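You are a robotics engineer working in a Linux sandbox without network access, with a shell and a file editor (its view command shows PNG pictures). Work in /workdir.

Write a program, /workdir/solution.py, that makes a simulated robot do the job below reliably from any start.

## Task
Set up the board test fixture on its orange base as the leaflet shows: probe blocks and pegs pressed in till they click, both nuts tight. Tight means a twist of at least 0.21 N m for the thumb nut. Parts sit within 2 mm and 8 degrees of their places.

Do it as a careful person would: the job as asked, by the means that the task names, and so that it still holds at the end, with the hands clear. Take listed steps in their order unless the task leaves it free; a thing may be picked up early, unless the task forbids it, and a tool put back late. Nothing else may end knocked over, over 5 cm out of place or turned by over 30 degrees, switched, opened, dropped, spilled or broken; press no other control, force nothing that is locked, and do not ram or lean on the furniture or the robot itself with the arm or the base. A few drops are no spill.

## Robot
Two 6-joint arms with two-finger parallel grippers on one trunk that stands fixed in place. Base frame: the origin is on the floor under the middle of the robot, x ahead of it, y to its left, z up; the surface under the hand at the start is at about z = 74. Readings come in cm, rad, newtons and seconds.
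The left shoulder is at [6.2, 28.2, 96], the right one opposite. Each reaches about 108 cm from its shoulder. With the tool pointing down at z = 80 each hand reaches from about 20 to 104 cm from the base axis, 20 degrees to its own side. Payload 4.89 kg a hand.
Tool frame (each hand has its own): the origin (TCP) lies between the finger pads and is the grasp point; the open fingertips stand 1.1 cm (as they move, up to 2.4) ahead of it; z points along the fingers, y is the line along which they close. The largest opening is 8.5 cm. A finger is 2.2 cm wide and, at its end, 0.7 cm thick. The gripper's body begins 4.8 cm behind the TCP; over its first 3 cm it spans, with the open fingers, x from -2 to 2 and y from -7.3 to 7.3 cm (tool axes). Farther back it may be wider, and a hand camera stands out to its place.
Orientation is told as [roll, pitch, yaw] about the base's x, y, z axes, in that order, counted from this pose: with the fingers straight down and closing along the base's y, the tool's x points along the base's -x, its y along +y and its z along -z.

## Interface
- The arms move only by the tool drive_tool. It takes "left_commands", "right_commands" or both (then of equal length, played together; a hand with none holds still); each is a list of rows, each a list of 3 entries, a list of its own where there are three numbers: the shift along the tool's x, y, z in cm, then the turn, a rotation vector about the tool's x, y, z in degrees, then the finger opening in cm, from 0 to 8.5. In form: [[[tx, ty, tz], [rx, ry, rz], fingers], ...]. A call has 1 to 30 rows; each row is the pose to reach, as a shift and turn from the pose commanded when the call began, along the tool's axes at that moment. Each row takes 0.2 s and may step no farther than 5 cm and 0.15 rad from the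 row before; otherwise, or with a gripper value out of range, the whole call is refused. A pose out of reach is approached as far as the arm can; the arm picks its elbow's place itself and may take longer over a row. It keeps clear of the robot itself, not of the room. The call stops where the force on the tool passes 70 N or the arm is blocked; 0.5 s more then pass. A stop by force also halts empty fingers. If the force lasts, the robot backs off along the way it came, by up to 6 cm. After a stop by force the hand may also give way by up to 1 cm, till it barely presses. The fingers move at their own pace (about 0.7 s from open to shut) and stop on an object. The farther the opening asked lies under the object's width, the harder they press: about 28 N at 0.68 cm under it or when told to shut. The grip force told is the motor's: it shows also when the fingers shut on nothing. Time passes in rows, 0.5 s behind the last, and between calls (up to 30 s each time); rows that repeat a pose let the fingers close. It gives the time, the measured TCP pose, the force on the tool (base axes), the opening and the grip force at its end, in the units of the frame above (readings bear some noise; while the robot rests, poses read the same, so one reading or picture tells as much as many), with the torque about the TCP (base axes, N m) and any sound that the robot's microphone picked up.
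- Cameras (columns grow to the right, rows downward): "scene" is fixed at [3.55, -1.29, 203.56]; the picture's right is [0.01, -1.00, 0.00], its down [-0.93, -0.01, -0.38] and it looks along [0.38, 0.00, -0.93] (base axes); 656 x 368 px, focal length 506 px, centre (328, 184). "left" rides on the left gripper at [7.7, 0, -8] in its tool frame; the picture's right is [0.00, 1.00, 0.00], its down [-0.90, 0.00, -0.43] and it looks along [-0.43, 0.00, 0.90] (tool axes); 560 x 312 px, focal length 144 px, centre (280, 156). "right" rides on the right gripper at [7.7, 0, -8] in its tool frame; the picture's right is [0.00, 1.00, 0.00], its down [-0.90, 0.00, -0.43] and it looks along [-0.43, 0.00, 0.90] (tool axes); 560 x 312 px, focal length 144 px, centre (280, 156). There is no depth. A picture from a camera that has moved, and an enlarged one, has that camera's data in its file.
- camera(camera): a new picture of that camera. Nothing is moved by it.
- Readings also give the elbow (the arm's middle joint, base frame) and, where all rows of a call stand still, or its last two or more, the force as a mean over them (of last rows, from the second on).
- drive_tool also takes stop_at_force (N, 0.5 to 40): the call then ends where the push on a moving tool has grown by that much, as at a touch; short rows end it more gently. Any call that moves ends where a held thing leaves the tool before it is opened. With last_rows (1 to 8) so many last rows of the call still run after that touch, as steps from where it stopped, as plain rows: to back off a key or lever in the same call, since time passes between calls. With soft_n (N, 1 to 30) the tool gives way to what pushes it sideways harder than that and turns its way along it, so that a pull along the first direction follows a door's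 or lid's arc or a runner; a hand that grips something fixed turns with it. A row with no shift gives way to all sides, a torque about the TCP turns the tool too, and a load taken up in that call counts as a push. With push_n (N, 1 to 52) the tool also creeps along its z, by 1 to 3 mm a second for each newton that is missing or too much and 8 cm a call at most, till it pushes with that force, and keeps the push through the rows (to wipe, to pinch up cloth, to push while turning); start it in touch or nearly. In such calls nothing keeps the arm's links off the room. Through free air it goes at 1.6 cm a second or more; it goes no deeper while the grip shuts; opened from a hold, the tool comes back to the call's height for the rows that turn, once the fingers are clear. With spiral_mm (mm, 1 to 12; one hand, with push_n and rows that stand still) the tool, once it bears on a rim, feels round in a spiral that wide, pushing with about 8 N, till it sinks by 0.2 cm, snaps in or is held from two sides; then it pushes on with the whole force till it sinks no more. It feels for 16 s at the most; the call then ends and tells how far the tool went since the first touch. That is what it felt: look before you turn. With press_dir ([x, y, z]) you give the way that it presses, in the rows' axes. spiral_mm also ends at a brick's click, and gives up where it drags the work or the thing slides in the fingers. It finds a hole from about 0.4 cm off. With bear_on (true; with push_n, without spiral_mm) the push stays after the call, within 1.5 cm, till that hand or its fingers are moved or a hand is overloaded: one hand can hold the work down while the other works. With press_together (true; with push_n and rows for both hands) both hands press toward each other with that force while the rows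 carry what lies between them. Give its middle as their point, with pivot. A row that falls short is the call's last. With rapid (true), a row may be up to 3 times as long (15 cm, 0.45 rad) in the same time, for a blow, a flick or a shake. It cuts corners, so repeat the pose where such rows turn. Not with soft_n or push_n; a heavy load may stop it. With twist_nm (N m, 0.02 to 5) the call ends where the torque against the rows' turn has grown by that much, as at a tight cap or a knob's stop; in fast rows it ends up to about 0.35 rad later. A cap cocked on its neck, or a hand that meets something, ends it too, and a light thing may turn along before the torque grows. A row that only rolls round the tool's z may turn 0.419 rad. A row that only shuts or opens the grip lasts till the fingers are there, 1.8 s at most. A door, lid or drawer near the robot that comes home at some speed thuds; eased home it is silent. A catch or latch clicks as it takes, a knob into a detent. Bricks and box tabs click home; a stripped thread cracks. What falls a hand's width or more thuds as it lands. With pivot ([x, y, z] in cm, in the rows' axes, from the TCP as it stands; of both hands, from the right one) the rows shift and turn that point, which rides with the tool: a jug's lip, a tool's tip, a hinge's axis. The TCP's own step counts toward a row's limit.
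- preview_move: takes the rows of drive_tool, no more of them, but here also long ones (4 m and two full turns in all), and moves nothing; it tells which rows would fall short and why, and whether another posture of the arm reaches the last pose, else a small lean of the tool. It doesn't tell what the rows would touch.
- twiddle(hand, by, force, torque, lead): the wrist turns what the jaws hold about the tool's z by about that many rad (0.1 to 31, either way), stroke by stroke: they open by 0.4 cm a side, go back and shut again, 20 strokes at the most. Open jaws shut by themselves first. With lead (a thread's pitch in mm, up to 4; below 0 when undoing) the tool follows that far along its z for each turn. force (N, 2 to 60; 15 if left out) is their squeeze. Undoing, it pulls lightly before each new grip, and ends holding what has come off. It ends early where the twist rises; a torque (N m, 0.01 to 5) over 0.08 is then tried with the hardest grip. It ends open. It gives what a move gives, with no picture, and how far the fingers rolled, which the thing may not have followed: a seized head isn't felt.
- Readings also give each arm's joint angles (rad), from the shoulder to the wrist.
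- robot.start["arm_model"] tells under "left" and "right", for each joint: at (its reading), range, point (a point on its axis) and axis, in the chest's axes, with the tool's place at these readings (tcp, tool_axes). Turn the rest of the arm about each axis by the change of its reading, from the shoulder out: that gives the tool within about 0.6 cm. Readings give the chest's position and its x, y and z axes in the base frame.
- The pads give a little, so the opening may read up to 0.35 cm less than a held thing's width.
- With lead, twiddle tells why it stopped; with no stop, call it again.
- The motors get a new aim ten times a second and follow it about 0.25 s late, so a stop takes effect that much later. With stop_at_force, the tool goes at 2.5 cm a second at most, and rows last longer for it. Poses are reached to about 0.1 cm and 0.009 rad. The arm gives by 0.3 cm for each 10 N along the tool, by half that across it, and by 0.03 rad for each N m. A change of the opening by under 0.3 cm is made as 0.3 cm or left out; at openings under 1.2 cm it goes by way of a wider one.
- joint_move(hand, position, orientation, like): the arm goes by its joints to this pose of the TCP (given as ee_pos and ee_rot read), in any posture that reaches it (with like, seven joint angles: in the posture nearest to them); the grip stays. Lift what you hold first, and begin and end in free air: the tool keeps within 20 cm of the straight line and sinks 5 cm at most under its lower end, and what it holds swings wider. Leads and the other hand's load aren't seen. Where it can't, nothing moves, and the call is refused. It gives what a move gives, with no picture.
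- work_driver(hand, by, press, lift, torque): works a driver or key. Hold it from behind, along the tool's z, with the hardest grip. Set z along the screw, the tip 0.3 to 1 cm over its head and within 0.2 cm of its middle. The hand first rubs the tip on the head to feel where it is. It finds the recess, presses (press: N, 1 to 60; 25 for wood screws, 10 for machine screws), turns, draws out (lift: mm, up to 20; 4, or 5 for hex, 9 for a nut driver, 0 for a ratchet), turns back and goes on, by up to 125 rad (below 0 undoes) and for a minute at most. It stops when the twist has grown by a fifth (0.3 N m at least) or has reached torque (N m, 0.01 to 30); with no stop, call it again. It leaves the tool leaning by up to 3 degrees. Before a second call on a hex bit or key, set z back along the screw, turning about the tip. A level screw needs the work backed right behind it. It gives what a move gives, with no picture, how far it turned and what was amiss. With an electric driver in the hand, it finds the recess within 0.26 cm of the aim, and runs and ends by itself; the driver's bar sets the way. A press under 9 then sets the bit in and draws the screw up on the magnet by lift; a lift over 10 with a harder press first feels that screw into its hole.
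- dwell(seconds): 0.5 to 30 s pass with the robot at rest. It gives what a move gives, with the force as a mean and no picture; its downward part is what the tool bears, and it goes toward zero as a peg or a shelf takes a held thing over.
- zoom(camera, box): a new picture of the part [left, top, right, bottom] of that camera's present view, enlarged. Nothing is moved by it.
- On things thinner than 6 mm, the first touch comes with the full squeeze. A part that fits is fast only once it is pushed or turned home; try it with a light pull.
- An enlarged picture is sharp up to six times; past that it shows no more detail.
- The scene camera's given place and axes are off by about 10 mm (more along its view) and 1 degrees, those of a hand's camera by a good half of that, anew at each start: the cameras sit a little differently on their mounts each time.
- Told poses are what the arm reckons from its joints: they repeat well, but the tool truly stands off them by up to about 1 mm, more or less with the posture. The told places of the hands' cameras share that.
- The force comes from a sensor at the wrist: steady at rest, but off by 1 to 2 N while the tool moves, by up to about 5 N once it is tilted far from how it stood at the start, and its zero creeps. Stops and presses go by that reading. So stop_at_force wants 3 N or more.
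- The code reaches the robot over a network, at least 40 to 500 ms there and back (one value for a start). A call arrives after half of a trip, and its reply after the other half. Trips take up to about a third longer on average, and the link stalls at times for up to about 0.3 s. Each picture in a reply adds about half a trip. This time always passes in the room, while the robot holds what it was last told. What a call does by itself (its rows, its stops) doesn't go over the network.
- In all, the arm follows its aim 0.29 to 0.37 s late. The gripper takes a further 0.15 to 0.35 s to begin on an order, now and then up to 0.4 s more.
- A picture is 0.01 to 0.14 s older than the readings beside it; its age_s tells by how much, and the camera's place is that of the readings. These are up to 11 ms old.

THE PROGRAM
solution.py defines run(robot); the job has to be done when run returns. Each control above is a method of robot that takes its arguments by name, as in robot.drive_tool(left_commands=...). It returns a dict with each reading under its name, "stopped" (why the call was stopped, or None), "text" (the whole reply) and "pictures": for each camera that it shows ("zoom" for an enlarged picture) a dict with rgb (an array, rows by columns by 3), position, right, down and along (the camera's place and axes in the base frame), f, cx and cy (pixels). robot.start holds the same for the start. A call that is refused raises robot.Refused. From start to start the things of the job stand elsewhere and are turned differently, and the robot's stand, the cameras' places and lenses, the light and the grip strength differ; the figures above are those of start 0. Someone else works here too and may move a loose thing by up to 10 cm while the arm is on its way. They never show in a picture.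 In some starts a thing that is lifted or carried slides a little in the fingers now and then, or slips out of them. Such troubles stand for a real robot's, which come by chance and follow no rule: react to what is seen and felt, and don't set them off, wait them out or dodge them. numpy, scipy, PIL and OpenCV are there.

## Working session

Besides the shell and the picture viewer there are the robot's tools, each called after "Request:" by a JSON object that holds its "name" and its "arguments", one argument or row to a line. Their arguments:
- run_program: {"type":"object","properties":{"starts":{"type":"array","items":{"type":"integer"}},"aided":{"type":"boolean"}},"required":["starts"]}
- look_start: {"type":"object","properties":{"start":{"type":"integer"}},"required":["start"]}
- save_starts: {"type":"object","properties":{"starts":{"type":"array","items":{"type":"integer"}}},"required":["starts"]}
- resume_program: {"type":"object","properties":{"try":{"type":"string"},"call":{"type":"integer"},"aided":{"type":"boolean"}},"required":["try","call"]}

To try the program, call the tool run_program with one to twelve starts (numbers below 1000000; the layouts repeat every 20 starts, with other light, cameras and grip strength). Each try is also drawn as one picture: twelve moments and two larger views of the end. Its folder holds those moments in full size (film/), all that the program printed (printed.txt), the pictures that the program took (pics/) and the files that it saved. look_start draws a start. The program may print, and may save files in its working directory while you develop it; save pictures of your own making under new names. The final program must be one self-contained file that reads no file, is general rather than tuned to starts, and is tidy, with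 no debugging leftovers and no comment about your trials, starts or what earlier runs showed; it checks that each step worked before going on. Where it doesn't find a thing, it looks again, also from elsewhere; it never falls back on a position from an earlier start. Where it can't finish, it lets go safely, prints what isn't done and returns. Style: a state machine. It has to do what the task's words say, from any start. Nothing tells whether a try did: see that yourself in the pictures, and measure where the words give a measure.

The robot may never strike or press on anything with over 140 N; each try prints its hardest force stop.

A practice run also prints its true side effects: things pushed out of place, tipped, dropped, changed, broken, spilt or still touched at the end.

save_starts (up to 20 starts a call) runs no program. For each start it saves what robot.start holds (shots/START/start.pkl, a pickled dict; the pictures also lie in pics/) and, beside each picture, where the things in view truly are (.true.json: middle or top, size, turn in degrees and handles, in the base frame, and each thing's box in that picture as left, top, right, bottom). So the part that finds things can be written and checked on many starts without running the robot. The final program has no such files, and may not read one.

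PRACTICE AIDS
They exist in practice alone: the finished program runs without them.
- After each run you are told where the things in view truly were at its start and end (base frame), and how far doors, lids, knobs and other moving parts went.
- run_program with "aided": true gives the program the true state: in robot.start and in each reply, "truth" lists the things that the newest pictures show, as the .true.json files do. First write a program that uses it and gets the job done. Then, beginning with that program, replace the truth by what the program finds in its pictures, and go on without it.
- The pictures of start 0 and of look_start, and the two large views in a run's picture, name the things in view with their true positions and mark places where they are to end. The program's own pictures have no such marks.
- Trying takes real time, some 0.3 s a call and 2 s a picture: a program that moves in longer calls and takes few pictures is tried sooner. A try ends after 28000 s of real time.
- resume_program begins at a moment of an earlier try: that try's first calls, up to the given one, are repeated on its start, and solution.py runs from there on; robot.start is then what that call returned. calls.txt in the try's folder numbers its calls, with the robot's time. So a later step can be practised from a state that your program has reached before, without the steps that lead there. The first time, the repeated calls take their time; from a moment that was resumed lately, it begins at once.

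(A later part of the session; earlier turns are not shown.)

```bash
cd /workdir && cat src/00_head.py src/10_parts.py
```

```text
"""Sets up the board test fixture in the order of its leaflet.

Lengths are in cm, angles in rad, and poses are 4 x 4 matrices in the robot's base frame.
A part's own z points up when the part stands as it does in the finished fixture.
"""
import collections
import copy
import enum
import functools
import itertools
import math

import cv2
import numpy as np
from scipy import fft
from scipy.optimize import least_squares
from scipy.spatial.transform import Rotation

# ---------------------------------------------------------------- geometry

UP = np.array([0.0, 0.0, 1.0])
FINGERS_DOWN = np.diag([-1.0, 1.0, -1.0])
PI = math.pi
rad = math.radians
norm = np.linalg.norm


def unit(v):
    v = np.asarray(v, float)
    return v / np.maximum(norm(v, axis=-1, keepdims=True), 1e-12)


def wrap(angle):
    return (angle + PI) % (2 * PI) - PI


def turn(vector):
    return cv2.Rodrigues(np.asarray(vector, float))[0]


def turn_vector(R):
    return Rotation.from_matrix(R).as_rotvec()


def turn_z(angle):
    c, s = math.cos(angle), math.sin(angle)
    return np.array([[c, -s, 0.0], [s, c, 0.0], [0.0, 0.0, 1.0]])


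def turn_onto(a, b):
    """The shortest turn that takes direction a to direction b."""
    a, b = unit(a), unit(b)
    axis = np.cross(a, b)
    return turn(unit(axis) * math.atan2(norm(axis), a @ b))


def angle_between(a, b):
    return math.acos(float(np.clip(unit(a) @ unit(b), -1, 1)))


def pose(p=(0, 0, 0), R=None):
    T = np.eye(4)
    T[:3, 3] = p
    if R is not None:
        T[:3, :3] = R
    return T


def flat(x, y, z, yaw=0.0):
    return pose((x, y, z), turn_z(yaw))


def inverse(T):
    R = T[:3, :3].T
    return pose(-R @ T[:3, 3], R)


def carry(T, points):
    return np.asarray(points, float) @ T[:3, :3].T + T[:3, 3]


def shifted(T, shift):
    return pose(T[:3, 3] + shift, T[:3, :3])


def yaw_of(T):
    return math.atan2(T[1, 0], T[0, 0])


def tilt_of(T):
    return angle_between(T[:3, 2], UP)


def heading(angle):
    return np.array([math.cos(angle), math.sin(angle), 0.0])


def gap(A, B):
    return float(norm(A[:3, 3] - B[:3, 3]))


def hand_turn(yaw, lean=(0.0, 0.0)):
    """Tool axes for fingers down, turned by yaw and then leant about a level rotation vector."""
    return turn((lean[0], lean[1], 0.0)) @ turn_z(yaw) @ FINGERS_DOWN


def yaw_and_lean(R):
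    lean = turn_onto(-UP, R[:, 2])
    return yaw_of(lean.T @ R @ FINGERS_DOWN), turn_vector(lean)[:2]


class Solid:
    """A box, or a cylinder along its z, given by its middle and half sizes."""

    def __init__(self, T, half, is_round=False):
        self.T, self.half, self.is_round = T, np.array(half, float), is_round
        self.reach = float(norm(self.half))

    def moved(self, T):
        return Solid(T @ self.T, self.half, self.is_round)

    def corners(self):
        return carry(self.T, np.array(list(itertools.product((-1, 1), repeat=3))) * self.half)

    def distance(self, points):
        q = (points - self.T[:3, 3]) @ self.T[:3, :3]
        if self.is_round:
            d = np.stack([np.hypot(q[..., 0], q[..., 1]) - self.half[0], np.abs(q[..., 2]) - self.half[2]], -1)
        else:
            d = np.abs(q) - self.half
        return norm(np.maximum(d, 0), axis=-1) + np.minimum(d.max(-1), 0)

    def hides(self, points, eye, shrink=0.03):
        """Which points lie behind this solid as seen from the eye."""
        R, half = self.T[:3, :3], self.half - shrink
        o = (eye - self.T[:3, 3]) @ R
        d = (points - eye) @ R
        d = np.where(np.abs(d) < 1e-9, 1e-9, d)
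        a, b = (-half - o) / d, (half - o) / d
        enter, leave = np.minimum(a, b).max(1), np.maximum(a, b).min(1)
        if self.is_round:
            aa, bb = (d[:, :2] ** 2).sum(1), d[:, :2] @ o[:2]
            root = bb ** 2 - aa * (o[:2] @ o[:2] - half[0] ** 2)
            span = np.sqrt(np.maximum(root, 0))
            enter, leave = np.maximum(enter, (-bb - span) / aa), np.minimum(leave, (-bb + span) / aa)
        return (enter < leave) & (enter < 1) & (leave > 0)


def box(x, y, half_x, half_y, z0, z1):
    return Solid(pose((x, y, (z0 + z1) / 2)), (half_x, half_y, (z1 - z0) / 2))


def rod(x, y, radius, z0, z1):
    return Solid(pose((x, y, (z0 + z1) / 2)), (radius, radius, (z1 - z0) / 2), True)


def moved(solids, T):
    return [s.moved(T) for s in solids]


def clearance(balls, solids, limit=5.0):
    """The least distance from balls (rows of x, y, z, radius) to solids, at most the limit."""
    centres, radii = balls[:, :3], balls[:, 3]
    low, high = (centres - radii[:, None]).min(0), (centres + radii[:, None]).max(0)
    least = limit
    for solid in solids:
        middle = solid.T[:3, 3]
        if norm(middle - np.clip(middle, low, high)) - solid.reach < least:
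            least = min(least, float((solid.distance(centres) - radii).min()))
    return least


def carry_balls(T, balls):
    return np.c_[carry(T, balls[:, :3]), balls[:, 3]]


def lowest(T, balls):
    return float((carry(T, balls[:, :3])[:, 2] - balls[:, 3]).min())

# ---------------------------------------------------------------- the parts' shapes

def ring(x, y, radius, z, count=20):
    a = np.arange(count) * 2 * PI / count
    return np.c_[x + radius * np.cos(a), y + radius * np.sin(a), 0 * a + z, -np.sin(a), np.cos(a), 0 * a]


def line(a, b, step=0.3):
    a, b = np.array(a, float), np.array(b, float)
    count = max(3, round(norm(b - a) / step))
    s = (np.arange(count)[:, None] + 1) / (count + 1)
    return np.c_[a + s * (b - a), np.tile(unit(b - a), (count, 1))]


def frame(x, y, half_x, half_y, z, step=0.3):
    corners = [(x + i * half_x, y + j * half_y, z) for i, j in ((1, 1), (-1, 1), (-1, -1), (1, -1))]
    return np.vstack([line(corners[k - 1], corners[k], step) for k in range(4)])


class Shape:
    """Solids for clearance and hiding; edges (point and tangent) and round flanks for fitting."""

    def __init__(self, solids, edges, flanks=()):
        self.solids, self.edges, self.flanks = solids, np.vstack(edges), flanks
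        self.corners = np.vstack([solid.corners() for solid in solids])
        self.middle = (self.corners.min(0) + self.corners.max(0)) / 2

    def outline(self, eye):
        """The edges that show to an eye given in the shape's own frame."""
        edges = [self.edges]
        away, bearing = math.hypot(eye[0], eye[1]), math.atan2(eye[1], eye[0])
        for radius, z0, z1 in self.flanks:
            if away > 2 * radius:
                for side in (-1, 1):
                    x, y, _ = radius * heading(bearing + side * math.acos(radius / away))
                    edges.append(line((x, y, z0), (x, y, z1), 0.2)[:, :] * [1, 1, 1, side, side, side])
        edges = np.vstack(edges)
        for solid in self.solids:
            edges = edges[~solid.hides(edges[:, :3], eye)]
        return edges


def corners(x, y):
    return [(i * x, j * y) for i in (-1, 1) for j in (-1, 1)]


TABLE_Z = 74.0
BASE_HEIGHT, TRAY_HEIGHT, PLATE_HEIGHT, BRIDGE_REST = 3.2, 3.9, 0.8, 2.8
SLOTS = {"red": (-3.3, 0.8), "yellow": (-1.1, -0.8), "blue": (1.1, 0.8), "green": (3.3, -0.8)}
POST_HOLES = corners(6.0, 2.1)
STUDS = [(-9.2, 0.0), (9.2, 0.0)]
PEG_HOLES = corners(4.0, 1.6)
PADS = [((i - 3.5) * 1.36, j * 1.68) for i in range(8) for j in (-1, 0, 1) if j or abs(i - 3.5) > 1]
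TRAY_ROWS = [(i - 1.5) * 4.6 for i in range(4)]
TRAY_PITCH = 4.5
STUD_TOP, POST_HEIGHT, SLEEVE_LENGTH, BRIDGE_THICK, BOARD_THICK, NUT_THICK = 8.0, 2.4, 5.2, 1.0, 0.2, 1.4

# Origins: the middle of the top face for the base, tray, plate, board, bridge, sleeve, nut and peg;
# the middle of the shoulder that they stand on for the block and post.
BASE = Shape([box(0, 0, 11, 6, -BASE_HEIGHT, 0), box(-8.6, -4.8, 1.5, 0.9, 0, 1.8)]
             + [rod(x, y, 0.4, 0, STUD_TOP) for x, y in STUDS],
             [frame(0, 0, 11, 6, 0, 0.8)] + [frame(x, y, 0.9, 1.5, 0, 0.45) for x, y in SLOTS.values()]
             + [ring(x, y, 0.39, 0, 10) for x, y in POST_HOLES])
TRAY = Shape([box(0, 0, 9.25, 6.75, -TRAY_HEIGHT, 0)],
             [frame(0, 0, 9.25, 6.75, 0, 0.6)] + [ring(x, TRAY_PITCH, 0.36, 0, 10) for x in TRAY_ROWS])
PLATE = Shape([box(0, 0, 5.5, 6, -PLATE_HEIGHT, 0)] + [rod(2.6, y, 0.3, 0, 1.8) for y in (-3, 3)],
              [frame(0, 0, 5.5, 6, 0, 0.6)])
BLOCK = Shape([box(0, 0, 0.65, 1.2, 0.15, 1.8), box(0, 0, 0.26, 0.68, -0.85, 0.15), box(0, 0, 0.1, 0.9, 1.8, 2.4)],
              [frame(0, 0, 0.64, 1.19, 1.8, 0.15), frame(0, 0, 0.64, 1.19, 0.15, 0.3), frame(0, 0, 0.25, 0.67, -0.85, 0.2)]
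              + [line((x, y, 0.15), (x, y, 1.8), 0.25) for x, y in corners(0.64, 1.19)]
              + [line((x, y, -0.85), (x, y, 0.15), 0.2) for x, y in corners(0.25, 0.67)])
POST = Shape([rod(0, 0, 0.65, 0, POST_HEIGHT), rod(0, 0, 0.3, -1.1, 0), rod(0, 0, 0.2, POST_HEIGHT, 3.3)],
             [ring(0, 0, 0.63, POST_HEIGHT, 32), ring(0, 0, 0.64, 0, 16)],
             [(0.65, 0, POST_HEIGHT), (0.3, -0.9, 0), (0.2, POST_HEIGHT, 2.9)])
BOARD = Shape([box(0, 0, 6.8, 2.8, -BOARD_THICK, 0), box(0, 0, 1.3, 0.9, 0, 1.3), box(5.9, 0, 0.6, 0.9, 0, 0.7)],
              [frame(0, 0, 6.8, 2.8, 0, 0.6)] + [ring(x, y, 0.28, 0, 8) for x, y in PADS]
              + [ring(x, y, 0.26, 0, 8) for x, y in POST_HOLES])
SLEEVE = Shape([rod(0, 0, 0.9, -SLEEVE_LENGTH, 0)],
               [ring(0, 0, 0.9, z, 28) for z in (0, -SLEEVE_LENGTH)]
               + [ring(0, 0, 0.44, z, 16) for z in (0, -SLEEVE_LENGTH)], [(0.9, -SLEEVE_LENGTH, 0)])
BRIDGE = Shape([box(0, 0, 10.6, 2.6, -BRIDGE_THICK, 0)],
               [frame(0, 0, 10.6, 2.58, 0, 0.6)] + [ring(x, y, 0.47, 0, 16) for x, y in STUDS]
               + [ring(x, y, 0.34, 0, 12) for x, y in PEG_HOLES])
NUT = Shape([rod(0, 0, 1.4, -1.0, 0), rod(0, 0, 0.9, -NUT_THICK, -1.0)],
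            [ring(0, 0, 1.39, z, 40) for z in (0, -1.0)] + [ring(0, 0, 0.45, z, 20) for z in (0, -NUT_THICK)]
            + [ring(0, 0, 0.89, -NUT_THICK, 32)], [(1.39, -1.0, 0)])
PEG = Shape([rod(0, 0, 0.7, -1.4, 0), rod(0, 0, 0.28, -5.0, -1.4)],
            [ring(0, 0, 0.68, 0, 20), ring(0, 0, 0.68, -1.4, 20), ring(0, 0, 0.26, -5.0, 12),
             ring(0, 0, 0.27, -4.65, 12)], [(0.7, -1.4, 0), (0.28, -4.6, -1.4)])
PEG_HEAD = Shape(PEG.solids[:1], [ring(0, 0, 0.68, -0.05, 28), ring(0, 0, 0.69, -1.25, 28)], PEG.flanks[:1])


def lying(height, tilt=90):
    return pose((0, 0, height), turn((0, -rad(tilt), 0)))


def raised(height):
    return pose((0, 0, height))


def angles(span, step):
    return np.radians(np.arange(0, span, step))


class Kind:
    """A sort of thing: its shape, the ways it rests, its colours, and where the fingers take it.

    rests: a pose over the ground with the yaws worth trying, the usual one first.
    marks: a colour with points inside the thing that show it.
    grips: turns about its z, each with the width between the fingers and the half depth across them.
    grip_z: the TCP's height for a grip from above; waist: the height gripped when it lies.
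    twins: poses in which it looks and works the same; flips: poses in which it only looks much the same.
    perches: further rests, too shaky to lay it in, that it may land in.
    pinches: further grips for tight places when it lies: height, turn from across it, width, depth past its axis.
    """

    def __init__(self, name, shape, rests, marks, grips=(), grip_z=0.0, waist=None, twins=(), flips=(),
                 pinches=(), perches=()):
        self.name, self.shape, self.grips, self.pinches = name, shape, grips, pinches
        self.rests, self.stances = rests, [*rests, *perches]
        self.marks = [(colour, np.array(points, float)) for colour, points in marks]
        self.grip_z, self.waist, self.twins, self.flips = grip_z, waist, [np.eye(4), *twins], flips
        self.is_round, self.is_small = shape.solids[0].is_round, shape.solids[0].reach < 4

    def rests_as(self, T):
        """Whether a thing at this pose stands upright or lies as it does on a level top."""
        return any(abs(tilt_of(T) - tilt) < 0.003 for tilt in [0.0] + [tilt_of(rest) for rest, _ in self.rests])


def all_round(width):
    return [(yaw, width, width / 2) for yaw in angles(360, 15)]


def end_for_end(length):
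    return pose((0, 0, -length), turn((PI, 0, 0)))


HALF_TURN = pose(R=turn_z(PI))
BASE_KIND = Kind("base", BASE, [(raised(BASE_HEIGHT), angles(360, 3))],
                 [("orange", [(x, y, 0) for x in (-4, 0, 4, 8.6) for y in (-4.8, 4.8)]),
                  ("dark", [(-9.6, -4.8, 1), (-7.6, -4.8, 1)])])
TRAY_KIND = Kind("tray", TRAY, [(raised(TRAY_HEIGHT), angles(360, 3))],
                 [("cream", [(x, y, 0) for x in (-4.6, 0, 4.6) for y in (2.3, 5.8)])])
PLATE_KIND = Kind("plate", PLATE, [(raised(PLATE_HEIGHT), angles(360, 3))],
                  [("slate", [(x, y, 0) for x, y in corners(4, 4.5)]), ("dark", [(2.6, -3, 0.8), (2.6, 3, 0.8)])])
BLOCK_KINDS = {colour: Kind(colour + " block", BLOCK,
                            [(raised(0.85), angles(180, 10)), (lying(0.65), angles(360, 10)),
                             (lying(1.2) @ pose(R=turn_z(PI / 2)), angles(360, 10))],
                            [(colour, [(0, y, z) for y in (-0.6, 0.6) for z in (0.5, 1.3)] + [(0, 0, -0.5)])],
                            [(k * PI / 2, *((1.3, 1.2) if k % 2 else (2.4, 0.65))) for k in range(4)], 2.75, 1.25,
                            [HALF_TURN], [end_for_end(-1.95)], [(0.78, PI / 2, 3.3, 0.5)])
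               for colour in SLOTS}
POST_KIND = Kind("post", POST, [(lying(0.65), angles(360, 7.5))],
                 [("metal", [(x, y, 2.15) for x, y in corners(0.25, 0.25)])], all_round(1.3), 3.2, 1.7,
                 flips=[end_for_end(-POST_HEIGHT)], pinches=[(1.1, PI / 2, 4.4, 0.5)],
                 perches=[(raised(1.15), [0])])
BOARD_KIND = Kind("board", BOARD, [(raised(BOARD_THICK), angles(180, 3)), (raised(2.0), angles(180, 3))],
                  [("green", [(-5.9, 0, 0), (-3.4, 0.8, 0), (2.7, -0.8, 0)]), ("white", [(5.9, 0, 0.6)])],
                  [(0, 1.8, 0), (PI, 1.8, 0)], 2.75)
SLEEVE_KIND = Kind("sleeve", SLEEVE, [(raised(SLEEVE_LENGTH), [0]), (lying(0.9), angles(180, 7.5))],
                   [("cream", [(x, y, z) for x, y in corners(0.35, 0.35) for z in (-2, -3.5)])], all_round(1.8), -0.3, -1.1,
                   [end_for_end(SLEEVE_LENGTH)], pinches=[(-2.6, PI / 2, 5.2, 0.75), (-2.6, 0, 1.8, 0.75)])
BRIDGE_KIND = Kind("bridge", BRIDGE, [(raised(BRIDGE_REST), angles(180, 2)), (raised(BRIDGE_THICK), angles(180, 2))],
                   [("white", [(x, 0, 0) for x in (-6.5, -2, 2, 6.5)])], [(0, 5.2, 0), (PI, 5.2, 0)], 1.15,
                   twins=[HALF_TURN])
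NUT_KIND = Kind("nut", NUT, [(raised(NUT_THICK), [0]), (lying(1.4), angles(360, 10)), (end_for_end(0), [0])],
                [("yellow", [(x, y, -0.5) for x, y in corners(0.65, 0.65)])],
                [(yaw, 2.8, 0.8) for yaw in angles(360, 15)], 1.2, -0.2, flips=[end_for_end(NUT_THICK)])
PEG_KIND = Kind("peg", PEG, [(lying(0.866, 83), angles(360, 7.5))],
                [("dark", [(0, 0, -0.4), (0, 0, -1.0)]), ("dark", [(0, 0, -2.2), (0, 0, -3.4)]), ("reddish", [(0, 0, -4.8)])],
                all_round(1.4), 1.25, -0.7,
                pinches=[(-2.5, PI / 2 + skew, 5.05, 0.42) for skew in (0, -0.25, 0.25)] + [(-3.1, 0, 0.56, 0.35)],
                perches=[(raised(5.0), [0])])
SEATED_PEG_KIND = Kind("peg", PEG_HEAD, [], [("dark", [(x, y, -0.6) for x, y in corners(0.33, 0.33)])])


def fingertip(width):
    """How far the fingertips stand ahead of the TCP at this opening."""
    return math.sqrt(32.66 - (width / 2 - 0.55) ** 2) - 3.29


def hand_solids(width):
    """The fingers and palm in the tool frame, for telling what they hide."""
    tip, y = fingertip(width), width / 2
    solids = [box(0, 0, 2.2, 7.4, -12, -4.7)]
    for side in (-1, 1):
        solids += [box(0, side * (y + 0.35), 1.2, 0.42, tip - 3.8, tip + 0.08),
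                   box(0, side * (y + 1.0), 1.2, 0.45, tip - 3.8, tip - 0.55),
                   box(0, side * (y + 2.0), 2.0, 2.1, -5.0, tip - 3.5)]
    return solids


@functools.lru_cache(None)
def hand_balls(width):
    """The whole hand with its camera as balls in the tool frame, for clearance."""
    tip, y = fingertip(width), width / 2
    half = [(x, y + dy, tip, 0.0) for x in (-1.1, -0.55, 0, 0.55, 1.1) for dy in (0, 0.65)]
    half += [(x, y + 0.33, tip - dz, 0.35) for x in (-0.8, 0, 0.8) for dz in (0.35, 0.9, 1.5, 2.1, 2.8, 3.5)]
    half += [(x, y + 0.95, tip - dz, 0.42) for x in (-0.7, 0, 0.7) for dz in (1.1, 1.7, 2.3, 2.9, 3.5)]
    for s in np.linspace(0, 1, 5):
        half += [(x, (y + 2.1) * (1 - s) + 5.9 * s, (tip - 5.0) * (1 - s) + (tip - 9.6) * s, 1.05)
                 for x in (-0.6, 0.6)]
        half += [(x, (y + 0.75) * (1 - s) + 1.4 * s, (tip - 4.5) * (1 - s) - 7.5 * s, 0.85) for x in (-1.2, 0, 1.2)]
    half += [(0, 1.2, -6.9, 2.2), (0, 3.0, -9.0, 2.0), (-4.0, 0.7, -9.2, 1.8), (-4.0, 0.7, -11.0, 1.8)]
    half += [(x, 0.7, z, 1.15) for x, z in ((8.3, -9.1), (7.4, -9.7), (8.9, -10.5), (7.9, -11.0))]
    half = np.array(half)
    body = [(0, 0, z, 4.0) for z in (-11.5, -14.5, -17.5, -21.0)] + [(5.5, 0, -11.0, 1.2)]
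    return np.vstack([half, half * [1, -1, 1, 1], body])
```

```bash
cd /workdir && cat src/20_vision.py src/30_find.py
```

```text
# ---------------------------------------------------------------- pictures and fitting

def sample(image, uv):
    """Bilinear values of an image at pixel places of any array shape."""
    flat_uv = np.clip(uv.reshape(-1, 2) - 0.5, -9999, 9999).astype(np.float32)
    count = len(flat_uv)
    grid = np.zeros((count // 1024 + 1, 1024, 2), np.float32)
    grid.reshape(-1, 2)[:count] = flat_uv
    values = cv2.remap(image, grid, None, cv2.INTER_LINEAR, borderMode=cv2.BORDER_CONSTANT)
    return values.reshape((-1,) + image.shape[2:])[:count].reshape(uv.shape[:-1] + image.shape[2:])


class Lens:
    """What is learnt about one camera: how it truly sits on its mount, and its colour cast."""

    def __init__(self):
        self.offset, self.base_views = np.eye(4), []
        self.gains = np.ones(3, np.float32)


class View:
    """One picture with its camera's place; screens are the fingers that stand in it."""

    def __init__(self, picture, lens, screens=()):
        self.rgb, self.lens, self.screens = np.asarray(picture["rgb"]), lens, list(screens)
        u, _, vt = np.linalg.svd(np.array([picture["right"], picture["down"], picture["along"]], float).T)
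        self.told = pose(picture["position"], u @ vt)
        self.f, self.centre = float(picture["f"]), np.array([picture["cx"], picture["cy"]], float)
        self.size = np.array(self.rgb.shape[1::-1])
        self.tensors, self.smooth = {}, None

    @property
    def T(self):
        return self.told @ self.lens.offset

    @property
    def eye(self):
        return self.T[:3, 3]

    def image(self):
        """The picture without its colour cast, scaled so that the bench is about 1."""
        if self.smooth is None:
            self.smooth = cv2.GaussianBlur(self.rgb.astype(np.float32), (0, 0), 0.7) / 120
        return self.smooth * self.lens.gains

    def project(self, points, T=None):
        T = self.T if T is None else T
        q = (points - T[:3, 3]) @ T[:3, :3]
        return q[..., :2] / np.maximum(q[..., 2:], 1e-3) * self.f + self.centre

    def ray(self, uv):
        uv = (np.asarray(uv, float) - self.centre) / self.f
        return np.concatenate([uv, np.ones(uv.shape[:-1] + (1,))], -1) @ self.T[:3, :3].T

    def on_level(self, uv, z):
        d = self.ray(uv)
        return self.eye + d * ((z - self.eye[2]) / d[..., 2:])

    def scale(self, point):
        """Pixels for one cm at a point."""
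        T = self.T
        return self.f / max((point - T[:3, 3]) @ T[:3, 2], 1.0)

    def shows(self, points, solids=(), margin=2):
        points = np.atleast_2d(points)
        uv, eye = self.project(points), self.eye
        seen = ((uv > margin) & (uv < self.size - margin)).all(-1)
        for solid in itertools.chain(self.screens, solids):
            if seen.any():
                seen &= ~solid.hides(points, eye)
        return seen

    def colours(self, points):
        return sample(self.image(), self.project(points))

    def glares(self, points):
        return sample(self.rgb, self.project(points)).max(-1) > 248

    def outline(self, shape, T, solids=()):
        """World points and tangents of the shape's edges that show in this picture."""
        edges = shape.outline(carry(inverse(T), self.eye))
        points, tangents = carry(T, edges[:, :3]), edges[:, 3:] @ T[:3, :3].T
        seen = self.shows(points, solids, 4) if len(points) else np.zeros(0, bool)
        return points[seen], tangents[seen]

    def normals(self, points, tangents):
        uv = self.project(points)
        t = unit(self.project(points + 0.01 * tangents) - uv)
        return uv, np.stack([t[..., 1], -t[..., 0]], -1)

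    def edge_strength(self, uv, n, blur):
        """From 0 to 1: how well an edge with these normals shows at these pixels."""
        blur = max(1, round(blur * 2)) / 2
        if blur not in self.tensors:
            image = cv2.GaussianBlur(np.sqrt(self.image() + 0.02), (0, 0), blur)
            gain = math.hypot(blur, 1.2) * 2.5 / 8
            gx, gy = (cv2.Sobel(image, cv2.CV_32F, k, 1 - k) * gain for k in (1, 0))
            self.tensors[blur] = np.stack([(gx * gx).mean(2), (gx * gy).mean(2), (gy * gy).mean(2)], -1)
        t = sample(self.tensors[blur], uv)
        across = t[..., 0] * n[..., 0] ** 2 + 2 * t[..., 1] * n[..., 0] * n[..., 1] + t[..., 2] * n[..., 1] ** 2
        step = np.sqrt(np.maximum(across - 2 * (t[..., 0] + t[..., 2] - across), 0))
        return step / (step + 0.08)

    def find_edges(self, points, tangents, reach):
        """For each model point the picture's edge within reach (pixels): place, normal, weight."""
        uv, n = self.normals(points, tangents)
        s = np.arange(-reach - 1.5, reach + 1.6, 0.5)
        along = np.stack([-n[:, 1], n[:, 0]], -1)
        grid = uv[:, None] + s[None, :, None] * n[:, None]
        image = self.image()
        profile = sum(sample(image, grid + k * along[:, None]) for k in (-1.5, 0, 1.5)) / 3
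        step, s = norm(profile[:, 4:] - profile[:, :-4], axis=2), s[2:-2]
        peak = (step[:, 1:-1] >= step[:, :-2]) & (step[:, 1:-1] > step[:, 2:])
        worth = np.where(peak, np.sqrt(step[:, 1:-1]) * (1 - 0.5 * (s[1:-1] / (reach + 1)) ** 2), 0)
        k, rows = worth.argmax(1) + 1, np.arange(len(uv))
        a, b, c = step[rows, k - 1], step[rows, k], step[rows, k + 1]
        offset = s[k] + 0.25 * np.clip((a - c) / np.minimum(a - 2 * b + c, -1e-6), -1, 1)
        inside = ((grid[:, [0, -1]] > 1) & (grid[:, [0, -1]] < self.size - 1)).all((1, 2))
        weight = np.clip((b - 0.04) / 0.15, 0, 1) * (worth.max(1) > 0) * inside
        return uv + offset[:, None] * n, n, weight


def snap(view, shape, T, radius, solids=(), normal=UP):
    """The pose, slid by up to radius in the plane with this normal, where the edges show best."""
    points, tangents = view.outline(shape, T, solids)
    if len(points) < 8:
        return T
    keep = slice(None, None, len(points) // 120 + 1)
    uv, n = view.normals(points[keep], tangents[keep])
    middle = points.mean(0)
    reach = radius * view.scale(middle)
    step = max(1.0, reach / 16)
    s = np.arange(-round(reach / step), round(reach / step) + 1) * step
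    shifts = np.stack(np.meshgrid(s, s), -1).reshape(-1, 2)
    score = view.edge_strength(uv + shifts[:, None], n, 0.6 * step + 0.4).mean(1)
    ray = view.ray(view.project(middle) + shifts[np.argmax(score - 0.02 * norm(shifts, axis=1) / reach)])
    return shifted(T, view.eye + ray * ((middle - view.eye) @ normal) / (ray @ normal) - middle)


ANY_WAY = (3, 3, 3, 0.5, 0.5, 0.5)
ON_LEVEL = (3, 3, 0, 0, 0, 0.5)
SLID = (1, 1, 0, 0, 0, 0.3)


def fit(views, shape, T, freedom, solids=(), reaches=(0.25, 0.12, 0.06, 0.04), axes=np.eye(3)):
    """Fits a pose to the pictures' edges; gives it with the share of the edges that agree.

    Freedom tells how far the pose may be off along and about the axes; 0 fixes that way.
    """
    freedom, total, share = np.array(freedom, float), np.zeros(6), 0.0
    free = freedom > 0
    for reach in reaches:
        found = []
        for view in views:
            points, tangents = view.outline(shape, T, solids)
            if len(points) >= 6:
                pixels = max(2.0, reach * view.scale(points.mean(0)))
                found.append((view, carry(inverse(T), points), pixels) + view.find_edges(points, tangents, pixels))
        if not found:
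            return T, 0.0
        for _ in range(4):
            rows, misses, weights, agree = [], [], [], []
            for view, own, pixels, uv, n, weight in found:
                C, points = view.T, carry(T, own)
                q = (points - C[:3, 3]) @ C[:3, :3]
                miss = ((q[:, :2] / q[:, 2:] * view.f + view.centre - uv) * n).sum(1)
                g = (np.c_[n, -(n * q[:, :2]).sum(1) / q[:, 2]] * view.f / q[:, 2:]) @ C[:3, :3].T
                rows.append(np.c_[g @ axes, np.cross(points - T[:3, 3], g) @ axes])
                misses.append(miss)
                weights.append(weight / (1 + (miss / (0.3 * pixels)) ** 2) ** 2 * min(1.0, 30 / len(miss)))
                agree.append((weight > 0.1) & (np.abs(miss) < max(1.0, 0.03 * view.f / q[:, 2].mean())))
            J, miss, w = np.vstack(rows)[:, free], np.concatenate(misses), np.concatenate(weights)
            prior = 1 / freedom[free] ** 2
            step = np.zeros(6)
            step[free] = -np.linalg.solve(J.T @ (J * w[:, None]) + np.diag(prior), J.T @ (w * miss) + prior * total[free])
            total += step
            T = pose(T[:3, 3] + axes @ step[:3], turn(axes @ step[3:]) @ T[:3, :3])
            share = float(np.concatenate(agree).mean())
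    return T, share


def calibrate(views, base):
    """Finds how a hand camera sits on its mount from its views of the base; gives the base's pose or None."""
    lens = views[0].lens

    def unpack(x):
        return pose(x[:3], turn(x[3:6])), flat(x[6], x[7], TABLE_Z + BASE_HEIGHT, x[8])

    def misses(x):
        offset, T = unpack(x)
        edges = [((view.project(carry(T, own), view.told @ offset) - uv) * n).sum(1) * weight
                 for view, own, uv, n, weight in found]
        return np.concatenate(edges + [x[:3], x[3:6] / 0.01])

    x = np.r_[np.zeros(6), base[:2, 3], yaw_of(base)]
    for radius, reaches in ((2.0, (0.6, 0.45, 0.3, 0.2)), (1.0, (0.3, 0.2)), (0.4, (0.2,))):
        found = []
        for view in views:
            T = snap(view, BASE, base, radius)
            T, _ = fit([view], BASE, T, (3, 3, 2, 0.02, 0.02, 0.1), reaches=reaches)
            T, share = fit([view], BASE, T, (1, 1, 1, 0.1, 0.1, 0.1))
            points, tangents = view.outline(BASE, T)
            if share > 0.6 and len(points) > 120 and gap(T, base) < 2 * radius:
                found.append((view, carry(inverse(T), points)) + view.find_edges(points, tangents, 2.0))
        if len(found) < 2:
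            return None
        best = least_squares(misses, x, loss="soft_l1", f_scale=0.5)
        x = best.x
        lens.offset, base = unpack(x)
    yaws = [yaw_and_lean(view.tool[:3, :3])[0] for view, *_ in found]
    return base if len(found) >= 4 and np.ptp(yaws) > 1.1 and np.median(np.abs(best.fun)) < 1.0 else None


# ---------------------------------------------------------------- finding the parts

# Each colour as ramps: its hue with the spread, then saturation and value as (none, full) or (none, full, full, none).
COLOURS = {"red": ((358, 12), (0.2, 0.4), (0.15, 0.3)),
           "orange": ((21, 11), (0.2, 0.4), (0.15, 0.3)),
           "yellow": ((47, 13), (0.2, 0.4), (0.15, 0.3)),
           "green": ((135, 32), (0.2, 0.4), (0.15, 0.3)),
           "blue": ((220, 25), (0.2, 0.4), (0.15, 0.3)),
           "reddish": ((3, 20), (0.1, 0.3), (0.1, 0.2)),
           "cream": ((42, 30), (0.02, 0.07, 0.3, 0.45), (0.45, 0.7)),
           "white": (None, (-1, 0, 0.2, 0.35), (0.7, 1.0)),
           "slate": (None, (-1, 0, 0.15, 0.3), (-1, 0, 0.95, 1.15)),
           "dark": (None, (-1, 0), (-1, 0, 0.62, 0.85)),
           "metal": (None, (-1, 0, 0.12, 0.22), (0.5, 0.7))}


def likeness(rgb, colour):
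    """From 0 to 1: how much the values look like a named colour."""
    hsv = cv2.cvtColor(np.maximum(rgb, 1e-4).astype(np.float32).reshape(1, -1, 3), cv2.COLOR_RGB2HSV).reshape(rgb.shape)
    hue, *ramps = COLOURS[colour]
    like = 1.0 if hue is None else np.clip(1.5 - np.abs((hsv[..., 0] - hue[0] + 180) % 360 - 180) / hue[1], 0, 1)
    for k, ramp in enumerate(ramps, 1):
        like = like * np.interp(hsv[..., k], ramp, (0, 1, 1, 0)[:len(ramp)])
    return like


def balance(views, base):
    """Takes a camera's colour cast and exposure out, by the bench around the base."""
    grid = np.array([(x, y, 0) for x in range(-20, 12) for y in range(-34, 36)]) + (*base[:2, 3], TABLE_Z)
    colours = np.vstack([view.colours(grid[view.shows(grid)]) for view in views if view.shows(grid).any()])
    tints = colours / np.maximum(colours.mean(1, keepdims=True), 0.01)
    off = norm(tints - np.median(tints, 0), axis=1)
    views[0].lens.gains *= (0.97, 1.01, 1.02) / np.median(colours[off <= max(0.05, np.percentile(off, 20))], 0)


def blobs(mask, least=1):
    """Middles and areas of a mask's patches."""
    _, _, stats, middles = cv2.connectedComponentsWithStats(mask.astype(np.uint8))
    keep = stats[1:, 4] >= least
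    return middles[1:][keep] + 0.5, stats[1:, 4][keep]


def colour_spots(view, colour, z, low, high):
    """Places at height z of the patches of a colour whose area lies between low and high (cm2)."""
    middles, areas = blobs(likeness(view.image(), colour) > 0.5, 3)
    spots = []
    for uv, area in zip(middles, areas):
        if view.ray(uv)[2] < -0.3:
            p, px, py = view.on_level(uv + np.array([[0, 0], [1, 0], [0, 1]]), z)
            if low < area * norm(np.cross(px - p, py - p)) < high:
                spots.append(p)
    return spots


def find_base(view, table):
    """The base's pose from its coloured slot marks, or None."""
    z = table + BASE_HEIGHT
    spots = {colour: colour_spots(view, colour, z, 1.5, 9) for colour in ("green", "blue", "yellow")}
    marks = {colour: [(x + i, y + j, 0) for i, j in corners(0.62, 1.15)] for colour, (x, y) in SLOTS.items()}
    marks["orange"] = [(x, y, 0) for x in (-6, -3, 0, 3, 6, 9.5) for y in (-4.5, 4.5)]
    best, best_score = None, 0.6
    for one, other in itertools.combinations(spots, 2):
        own = np.subtract(SLOTS[other], SLOTS[one])
        for a, b in itertools.product(spots[one], spots[other]):
            if abs(norm(b - a) / norm(own) - 1) < 0.2:
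                yaw = math.atan2(b[1] - a[1], b[0] - a[0]) - math.atan2(own[1], own[0])
                T = pose((a + b) / 2 - turn_z(yaw) @ np.r_[np.add(SLOTS[one], SLOTS[other]) / 2, 0], turn_z(yaw))
                score = np.mean([likeness(view.colours(carry(T, p)), colour).mean() for colour, p in marks.items()])
                if score > best_score:
                    best, best_score = T, score
    if best is None:
        return None
    return fit([view], BASE, best, (3, 3, 1, 0, 0, 0.5), reaches=(0.6, 0.4, 0.25, 0.15))[0]


class Chart:
    """A grid over a part of the bench, on which pictures are laid as seen from above."""

    def __init__(self, low, high, pitch=0.15):
        self.low, self.high, self.pitch = np.array(low[:2], float), np.array(high[:2], float), pitch
        x, y = (np.arange(low[k], high[k], pitch) for k in (0, 1))
        self.xy = np.stack(np.meshgrid(x, y, indexing="ij"), -1)
        self.size = self.xy.shape[:2]

    def cells(self, points):
        return np.round((np.asarray(points)[..., :2] - self.low) / self.pitch).astype(int)

    def covers(self, points):
        """The cells under the points' hull."""
        mask = np.zeros(self.size, np.uint8)
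        cv2.fillConvexPoly(mask, cv2.convexHull(self.cells(points)[:, ::-1].astype(np.int32)), 1)
        return mask > 0

    def part(self, points, margin):
        """The chart of so much of this one as lies around some points."""
        points = np.clip(points[:, :2], self.low, self.high)
        return Chart(np.maximum(points.min(0) - margin, self.low), np.minimum(points.max(0) + margin, self.high))

    def layers(self, views, z, solids):
        """For each view that shows some of the level z: its window, colours and weights."""
        points = np.dstack([self.xy, np.full(self.size, z)])
        coarse = points[::5, ::5]
        for view in views:
            seen = view.shows(coarse.reshape(-1, 3), solids, 6).reshape(coarse.shape[:2])
            if seen.sum() > 20:
                weight = seen * (unit(view.eye - coarse)[..., 2] ** 2 * view.f / norm(view.eye - coarse, axis=-1)) ** 2
                weight = cv2.erode(weight.astype(np.float32), np.ones((2, 2)))
                i, j = np.nonzero(seen)
                window = np.s_[5 * i.min():5 * i.max() + 1, 5 * j.min():5 * j.max() + 1]
                yield window, view.colours(points[window]), weight.repeat(5, 0).repeat(5, 1)[window]

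    def mosaic(self, views, z, solids):
        """The colours on the level z, and which cells were seen."""
        colours, total = np.zeros(self.size + (3,), np.float32), np.zeros(self.size, np.float32)
        for window, layer, weight in self.layers(views, z, solids):
            colours[window] += layer * weight[..., None] ** 2
            total[window] += weight ** 2
        return colours / np.maximum(total, 1e-6)[..., None], total > 0

    def patches(self, mask, least):
        """The places of each patch of the mask that is at least so large (cm2), the largest first."""
        count, labels, stats, _ = cv2.connectedComponentsWithStats(mask.astype(np.uint8))
        order = sorted(range(1, count), key=lambda k: -stats[k, 4])
        return [self.xy[labels == k] for k in order if stats[k, 4] * self.pitch ** 2 >= least]

    def spots(self, views, z, solids, colour):
        """The small patches of a colour on the level z that stand out from their surroundings, the boldest first."""
        odd, total = np.zeros(self.size), np.zeros(self.size)
        for window, colours, weight in self.layers(views, z, solids):
            image = (150 * np.sqrt(colours)).clip(0, 255).astype(np.uint8)
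            more = (image - cv2.medianBlur(image, 35).astype(float)) / 30
            boldness = np.maximum(more.mean(2) * (-1 if colour == "dark" else 1), 3 * more.std(2))
            odd[window] += weight * likeness(colours, colour) * boldness.clip(0, 1)
            total[window] += weight
        odd /= np.maximum(total, 1e-6)
        mask = cv2.morphologyEx((odd > 0.5).astype(np.uint8), cv2.MORPH_OPEN, np.ones((3, 3)))
        patches = [points for points in self.patches(mask, 1.0) if np.ptp(points, axis=0).max() < 6]
        patches.sort(key=lambda points: -odd[tuple(self.cells(points).T)].mean())
        return [np.r_[points.mean(0), z] for points in patches]

    def edge_field(self, views, z, solids, colour):
        """The edges on the level z, chiefly those by a colour, as complex numbers: strength, and twice the normal's angle."""
        field, total = np.zeros(self.size, np.complex64), np.zeros(self.size, np.float32)
        for window, colours, weight in self.layers(views, z, solids):
            image = cv2.GaussianBlur(np.sqrt(colours + 0.02), (0, 0), 0.6)
            slope = cv2.Sobel(image, cv2.CV_32F, 0, 1) + 1j * cv2.Sobel(image, cv2.CV_32F, 1, 0)
            edge = (slope ** 2).mean(2)
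            step = np.sqrt(np.abs(edge)) / 3
            near = 0.4 + 0.6 * cv2.dilate(likeness(colours, colour), np.ones((7, 7)))
            field[window] += weight * near * edge / (9 * (step + 1e-6) * (step + 0.05))
            total[window] += weight
        return field / np.maximum(total, 1e-6)


def centred(kind, rest):
    """The resting pose with the thing's middle over the origin."""
    return shifted(rest, -carry(rest, kind.shape.middle) * (1, 1, 0))


def sweep(chart, views, kind, rest, yaws, support, solids, count):
    """The poses that best match the pictures' edges, of a thing that rests as given at any place and yaw on a support."""
    shape, chart, ground = kind.shape, chart.part(support.corners(), 3), support.corners()[:, 2].max()
    middle = carry(rest, shape.middle)
    edges = shape.outline(carry(inverse(rest), middle + (0, 0.01, 500)))
    points, tangents = carry(rest, edges[:, :3]), edges[:, 3:] @ rest[:3, :3].T
    level = np.median(points[:, 2])
    keep = (np.abs(points[:, 2] - level) < 0.7) & (np.abs(tangents[:, 2]) < 0.9)
    points, angles = points[keep] - middle, np.arctan2(tangents[keep, 1], tangents[keep, 0])
    size = [fft.next_fast_len(n) for n in chart.size]
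    spectrum = fft.fft2(chart.edge_field(views, ground + level, solids, kind.marks[0][0]), size)
    best, best_yaw = np.zeros(size, np.float32), np.zeros(size, np.float32)
    for yaw in yaws:
        pattern = np.zeros(size, np.complex64)
        cells = np.round((points @ turn_z(yaw).T)[:, :2] / chart.pitch).astype(int) % size
        np.add.at(pattern, tuple(cells.T), -np.exp(2j * (angles + yaw)) / len(angles))
        score = fft.ifft2(spectrum * fft.fft2(pattern).conj()).real
        best_yaw[score > best] = yaw
        best = np.maximum(best, score)
    best = best[:chart.size[0], :chart.size[1]] * chart.covers(support.corners())
    peaks = np.argwhere((best == cv2.dilate(best, np.ones((7, 7)))) & (best > 0.12))
    return [flat(*chart.xy[i, j], ground, best_yaw[i, j]) @ centred(kind, rest)
            for i, j in peaks[np.argsort(-best[tuple(peaks.T)])][:count]]


def best_views(views, point, count):
    """The views that show a point largest."""
    showing = [view for view in views if view.shows(point, margin=12)[0]]
    return sorted(showing, key=lambda view: norm(view.eye - point) / view.f)[:count]


def colour_match(views, kind, T, solids):
    """From 0 to 1: how well the kind's colours show at this pose."""
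    matches = []
    for colour, own in kind.marks:
        points = carry(T, own)
        seen = [(view, view.shows(points, solids)) for view in views]
        likes = [np.maximum(likeness(view.colours(points[shown]), colour), 0.7 * view.glares(points[shown])).mean()
                 for view, shown in seen if shown.any()]
        matches.append(np.mean(sorted(likes)[len(likes) // 2:]) if likes else 0.5)
    return float(np.mean(matches))


def contrast(views, kind, T):
    """How much the middle of a thing at this pose differs in colour from what is all round it."""
    contrasts = []
    for view in views:
        uv = view.project(carry(T, kind.shape.edges[:, :3]))
        hull, scale = cv2.convexHull(uv.astype(np.float32))[:, 0], view.scale(T[:3, 3])
        rim = np.vstack([np.linspace(a, b, 1 + int(3 * norm(b - a) / scale), endpoint=False)
                         for a, b in zip(hull, np.roll(hull, 1, 0))])
        outside = sample(view.image(), rim + 0.45 * scale * unit(rim - hull.mean(0)))
        inside = view.colours(carry(T, np.outer(np.linspace(-0.9, 0.9, 7), UP) + kind.shape.middle))
        contrasts.append(np.percentile(norm(np.sqrt(outside) - np.sqrt(inside).mean(0), axis=1), 20))
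    return float(np.mean(contrasts)) if contrasts else 0.0


def edge_match(views, shape, T, solids):
    """From 0 to 1: how well the shape's edges show at this pose; less where most of them are out of sight."""
    strengths, in_sight = [], 0.0
    for view in views:
        points, tangents = view.outline(shape, T, solids)
        if len(points) >= 6:
            strengths.append(view.edge_strength(*view.normals(points, tangents), 1.0))
            in_sight = max(in_sight, len(points) / len(shape.outline(carry(inverse(T), view.eye))))
    return float(np.concatenate(strengths).mean()) * min(1.0, in_sight / 0.6) ** 2 if strengths else 0.0


def board_guesses(views):
    """Poses of the board, at any tilt, from the corners of its green; glare may hide one end."""
    for view in views:
        image = view.image()
        green = (likeness(image, "green") > 0.5) & (image[..., 1] - image[..., 2] > 0.4 * (image[..., 1] - image[..., 0]))
        green = cv2.morphologyEx(green.astype(np.uint8), cv2.MORPH_CLOSE, np.ones((5, 5)))
        for contour in cv2.findContours(green, cv2.RETR_EXTERNAL, cv2.CHAIN_APPROX_SIMPLE)[0]:
            hull = cv2.convexHull(contour)
            if len(hull) < 4 or cv2.contourArea(contour) < max(300, 0.4 * cv2.contourArea(hull)):
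                continue
            uv = cv2.approxPolyN(hull.astype(np.float32), 4).reshape(-1, 2) + 0.5
            if len(uv) != 4 or view.ray(uv)[:, 2].max() > -0.2:
                continue
            places = view.on_level(uv, TABLE_Z + 2)
            sides = np.roll(places, -1, 0) - places
            order = np.arange(4) if np.cross(sides[0], sides[1])[2] < 0 else np.arange(4)[::-1]
            if norm(places[order[1]] - places[order[0]]) > norm(places[order[2]] - places[order[1]]):
                order = np.roll(order, 1)
            if not 35 < norm(np.cross(sides[0], sides[1])) < 140:
                continue
            rays = ((uv[order] - view.centre) / view.f).astype(float)
            for low, high in ((-6.8, 6.8), (-4.5, 6.8), (-6.8, 4.5)):
                own = np.array([(high, 2.8, 0), (high, -2.8, 0), (low, -2.8, 0), (low, 2.8, 0)])
                for spin, shift in zip(*cv2.solvePnPGeneric(own, rays, np.eye(3), None, flags=cv2.SOLVEPNP_IPPE)[1:3]):
                    T = view.T @ pose(shift.ravel(), turn(spin))
                    if np.isfinite(T).all() and tilt_of(T) < 0.9 and -3 < T[2, 3] - TABLE_Z < 11:
                        T, share = fit([view], BOARD, T, ANY_WAY, reaches=(0.5, 0.35, 0.2, 0.1))
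                        if share > 0.55 and tilt_of(T) < 0.9 and angle_between(view.eye - T[:3, 3], T[:3, 2]) < 1.2:
                            yield T
```

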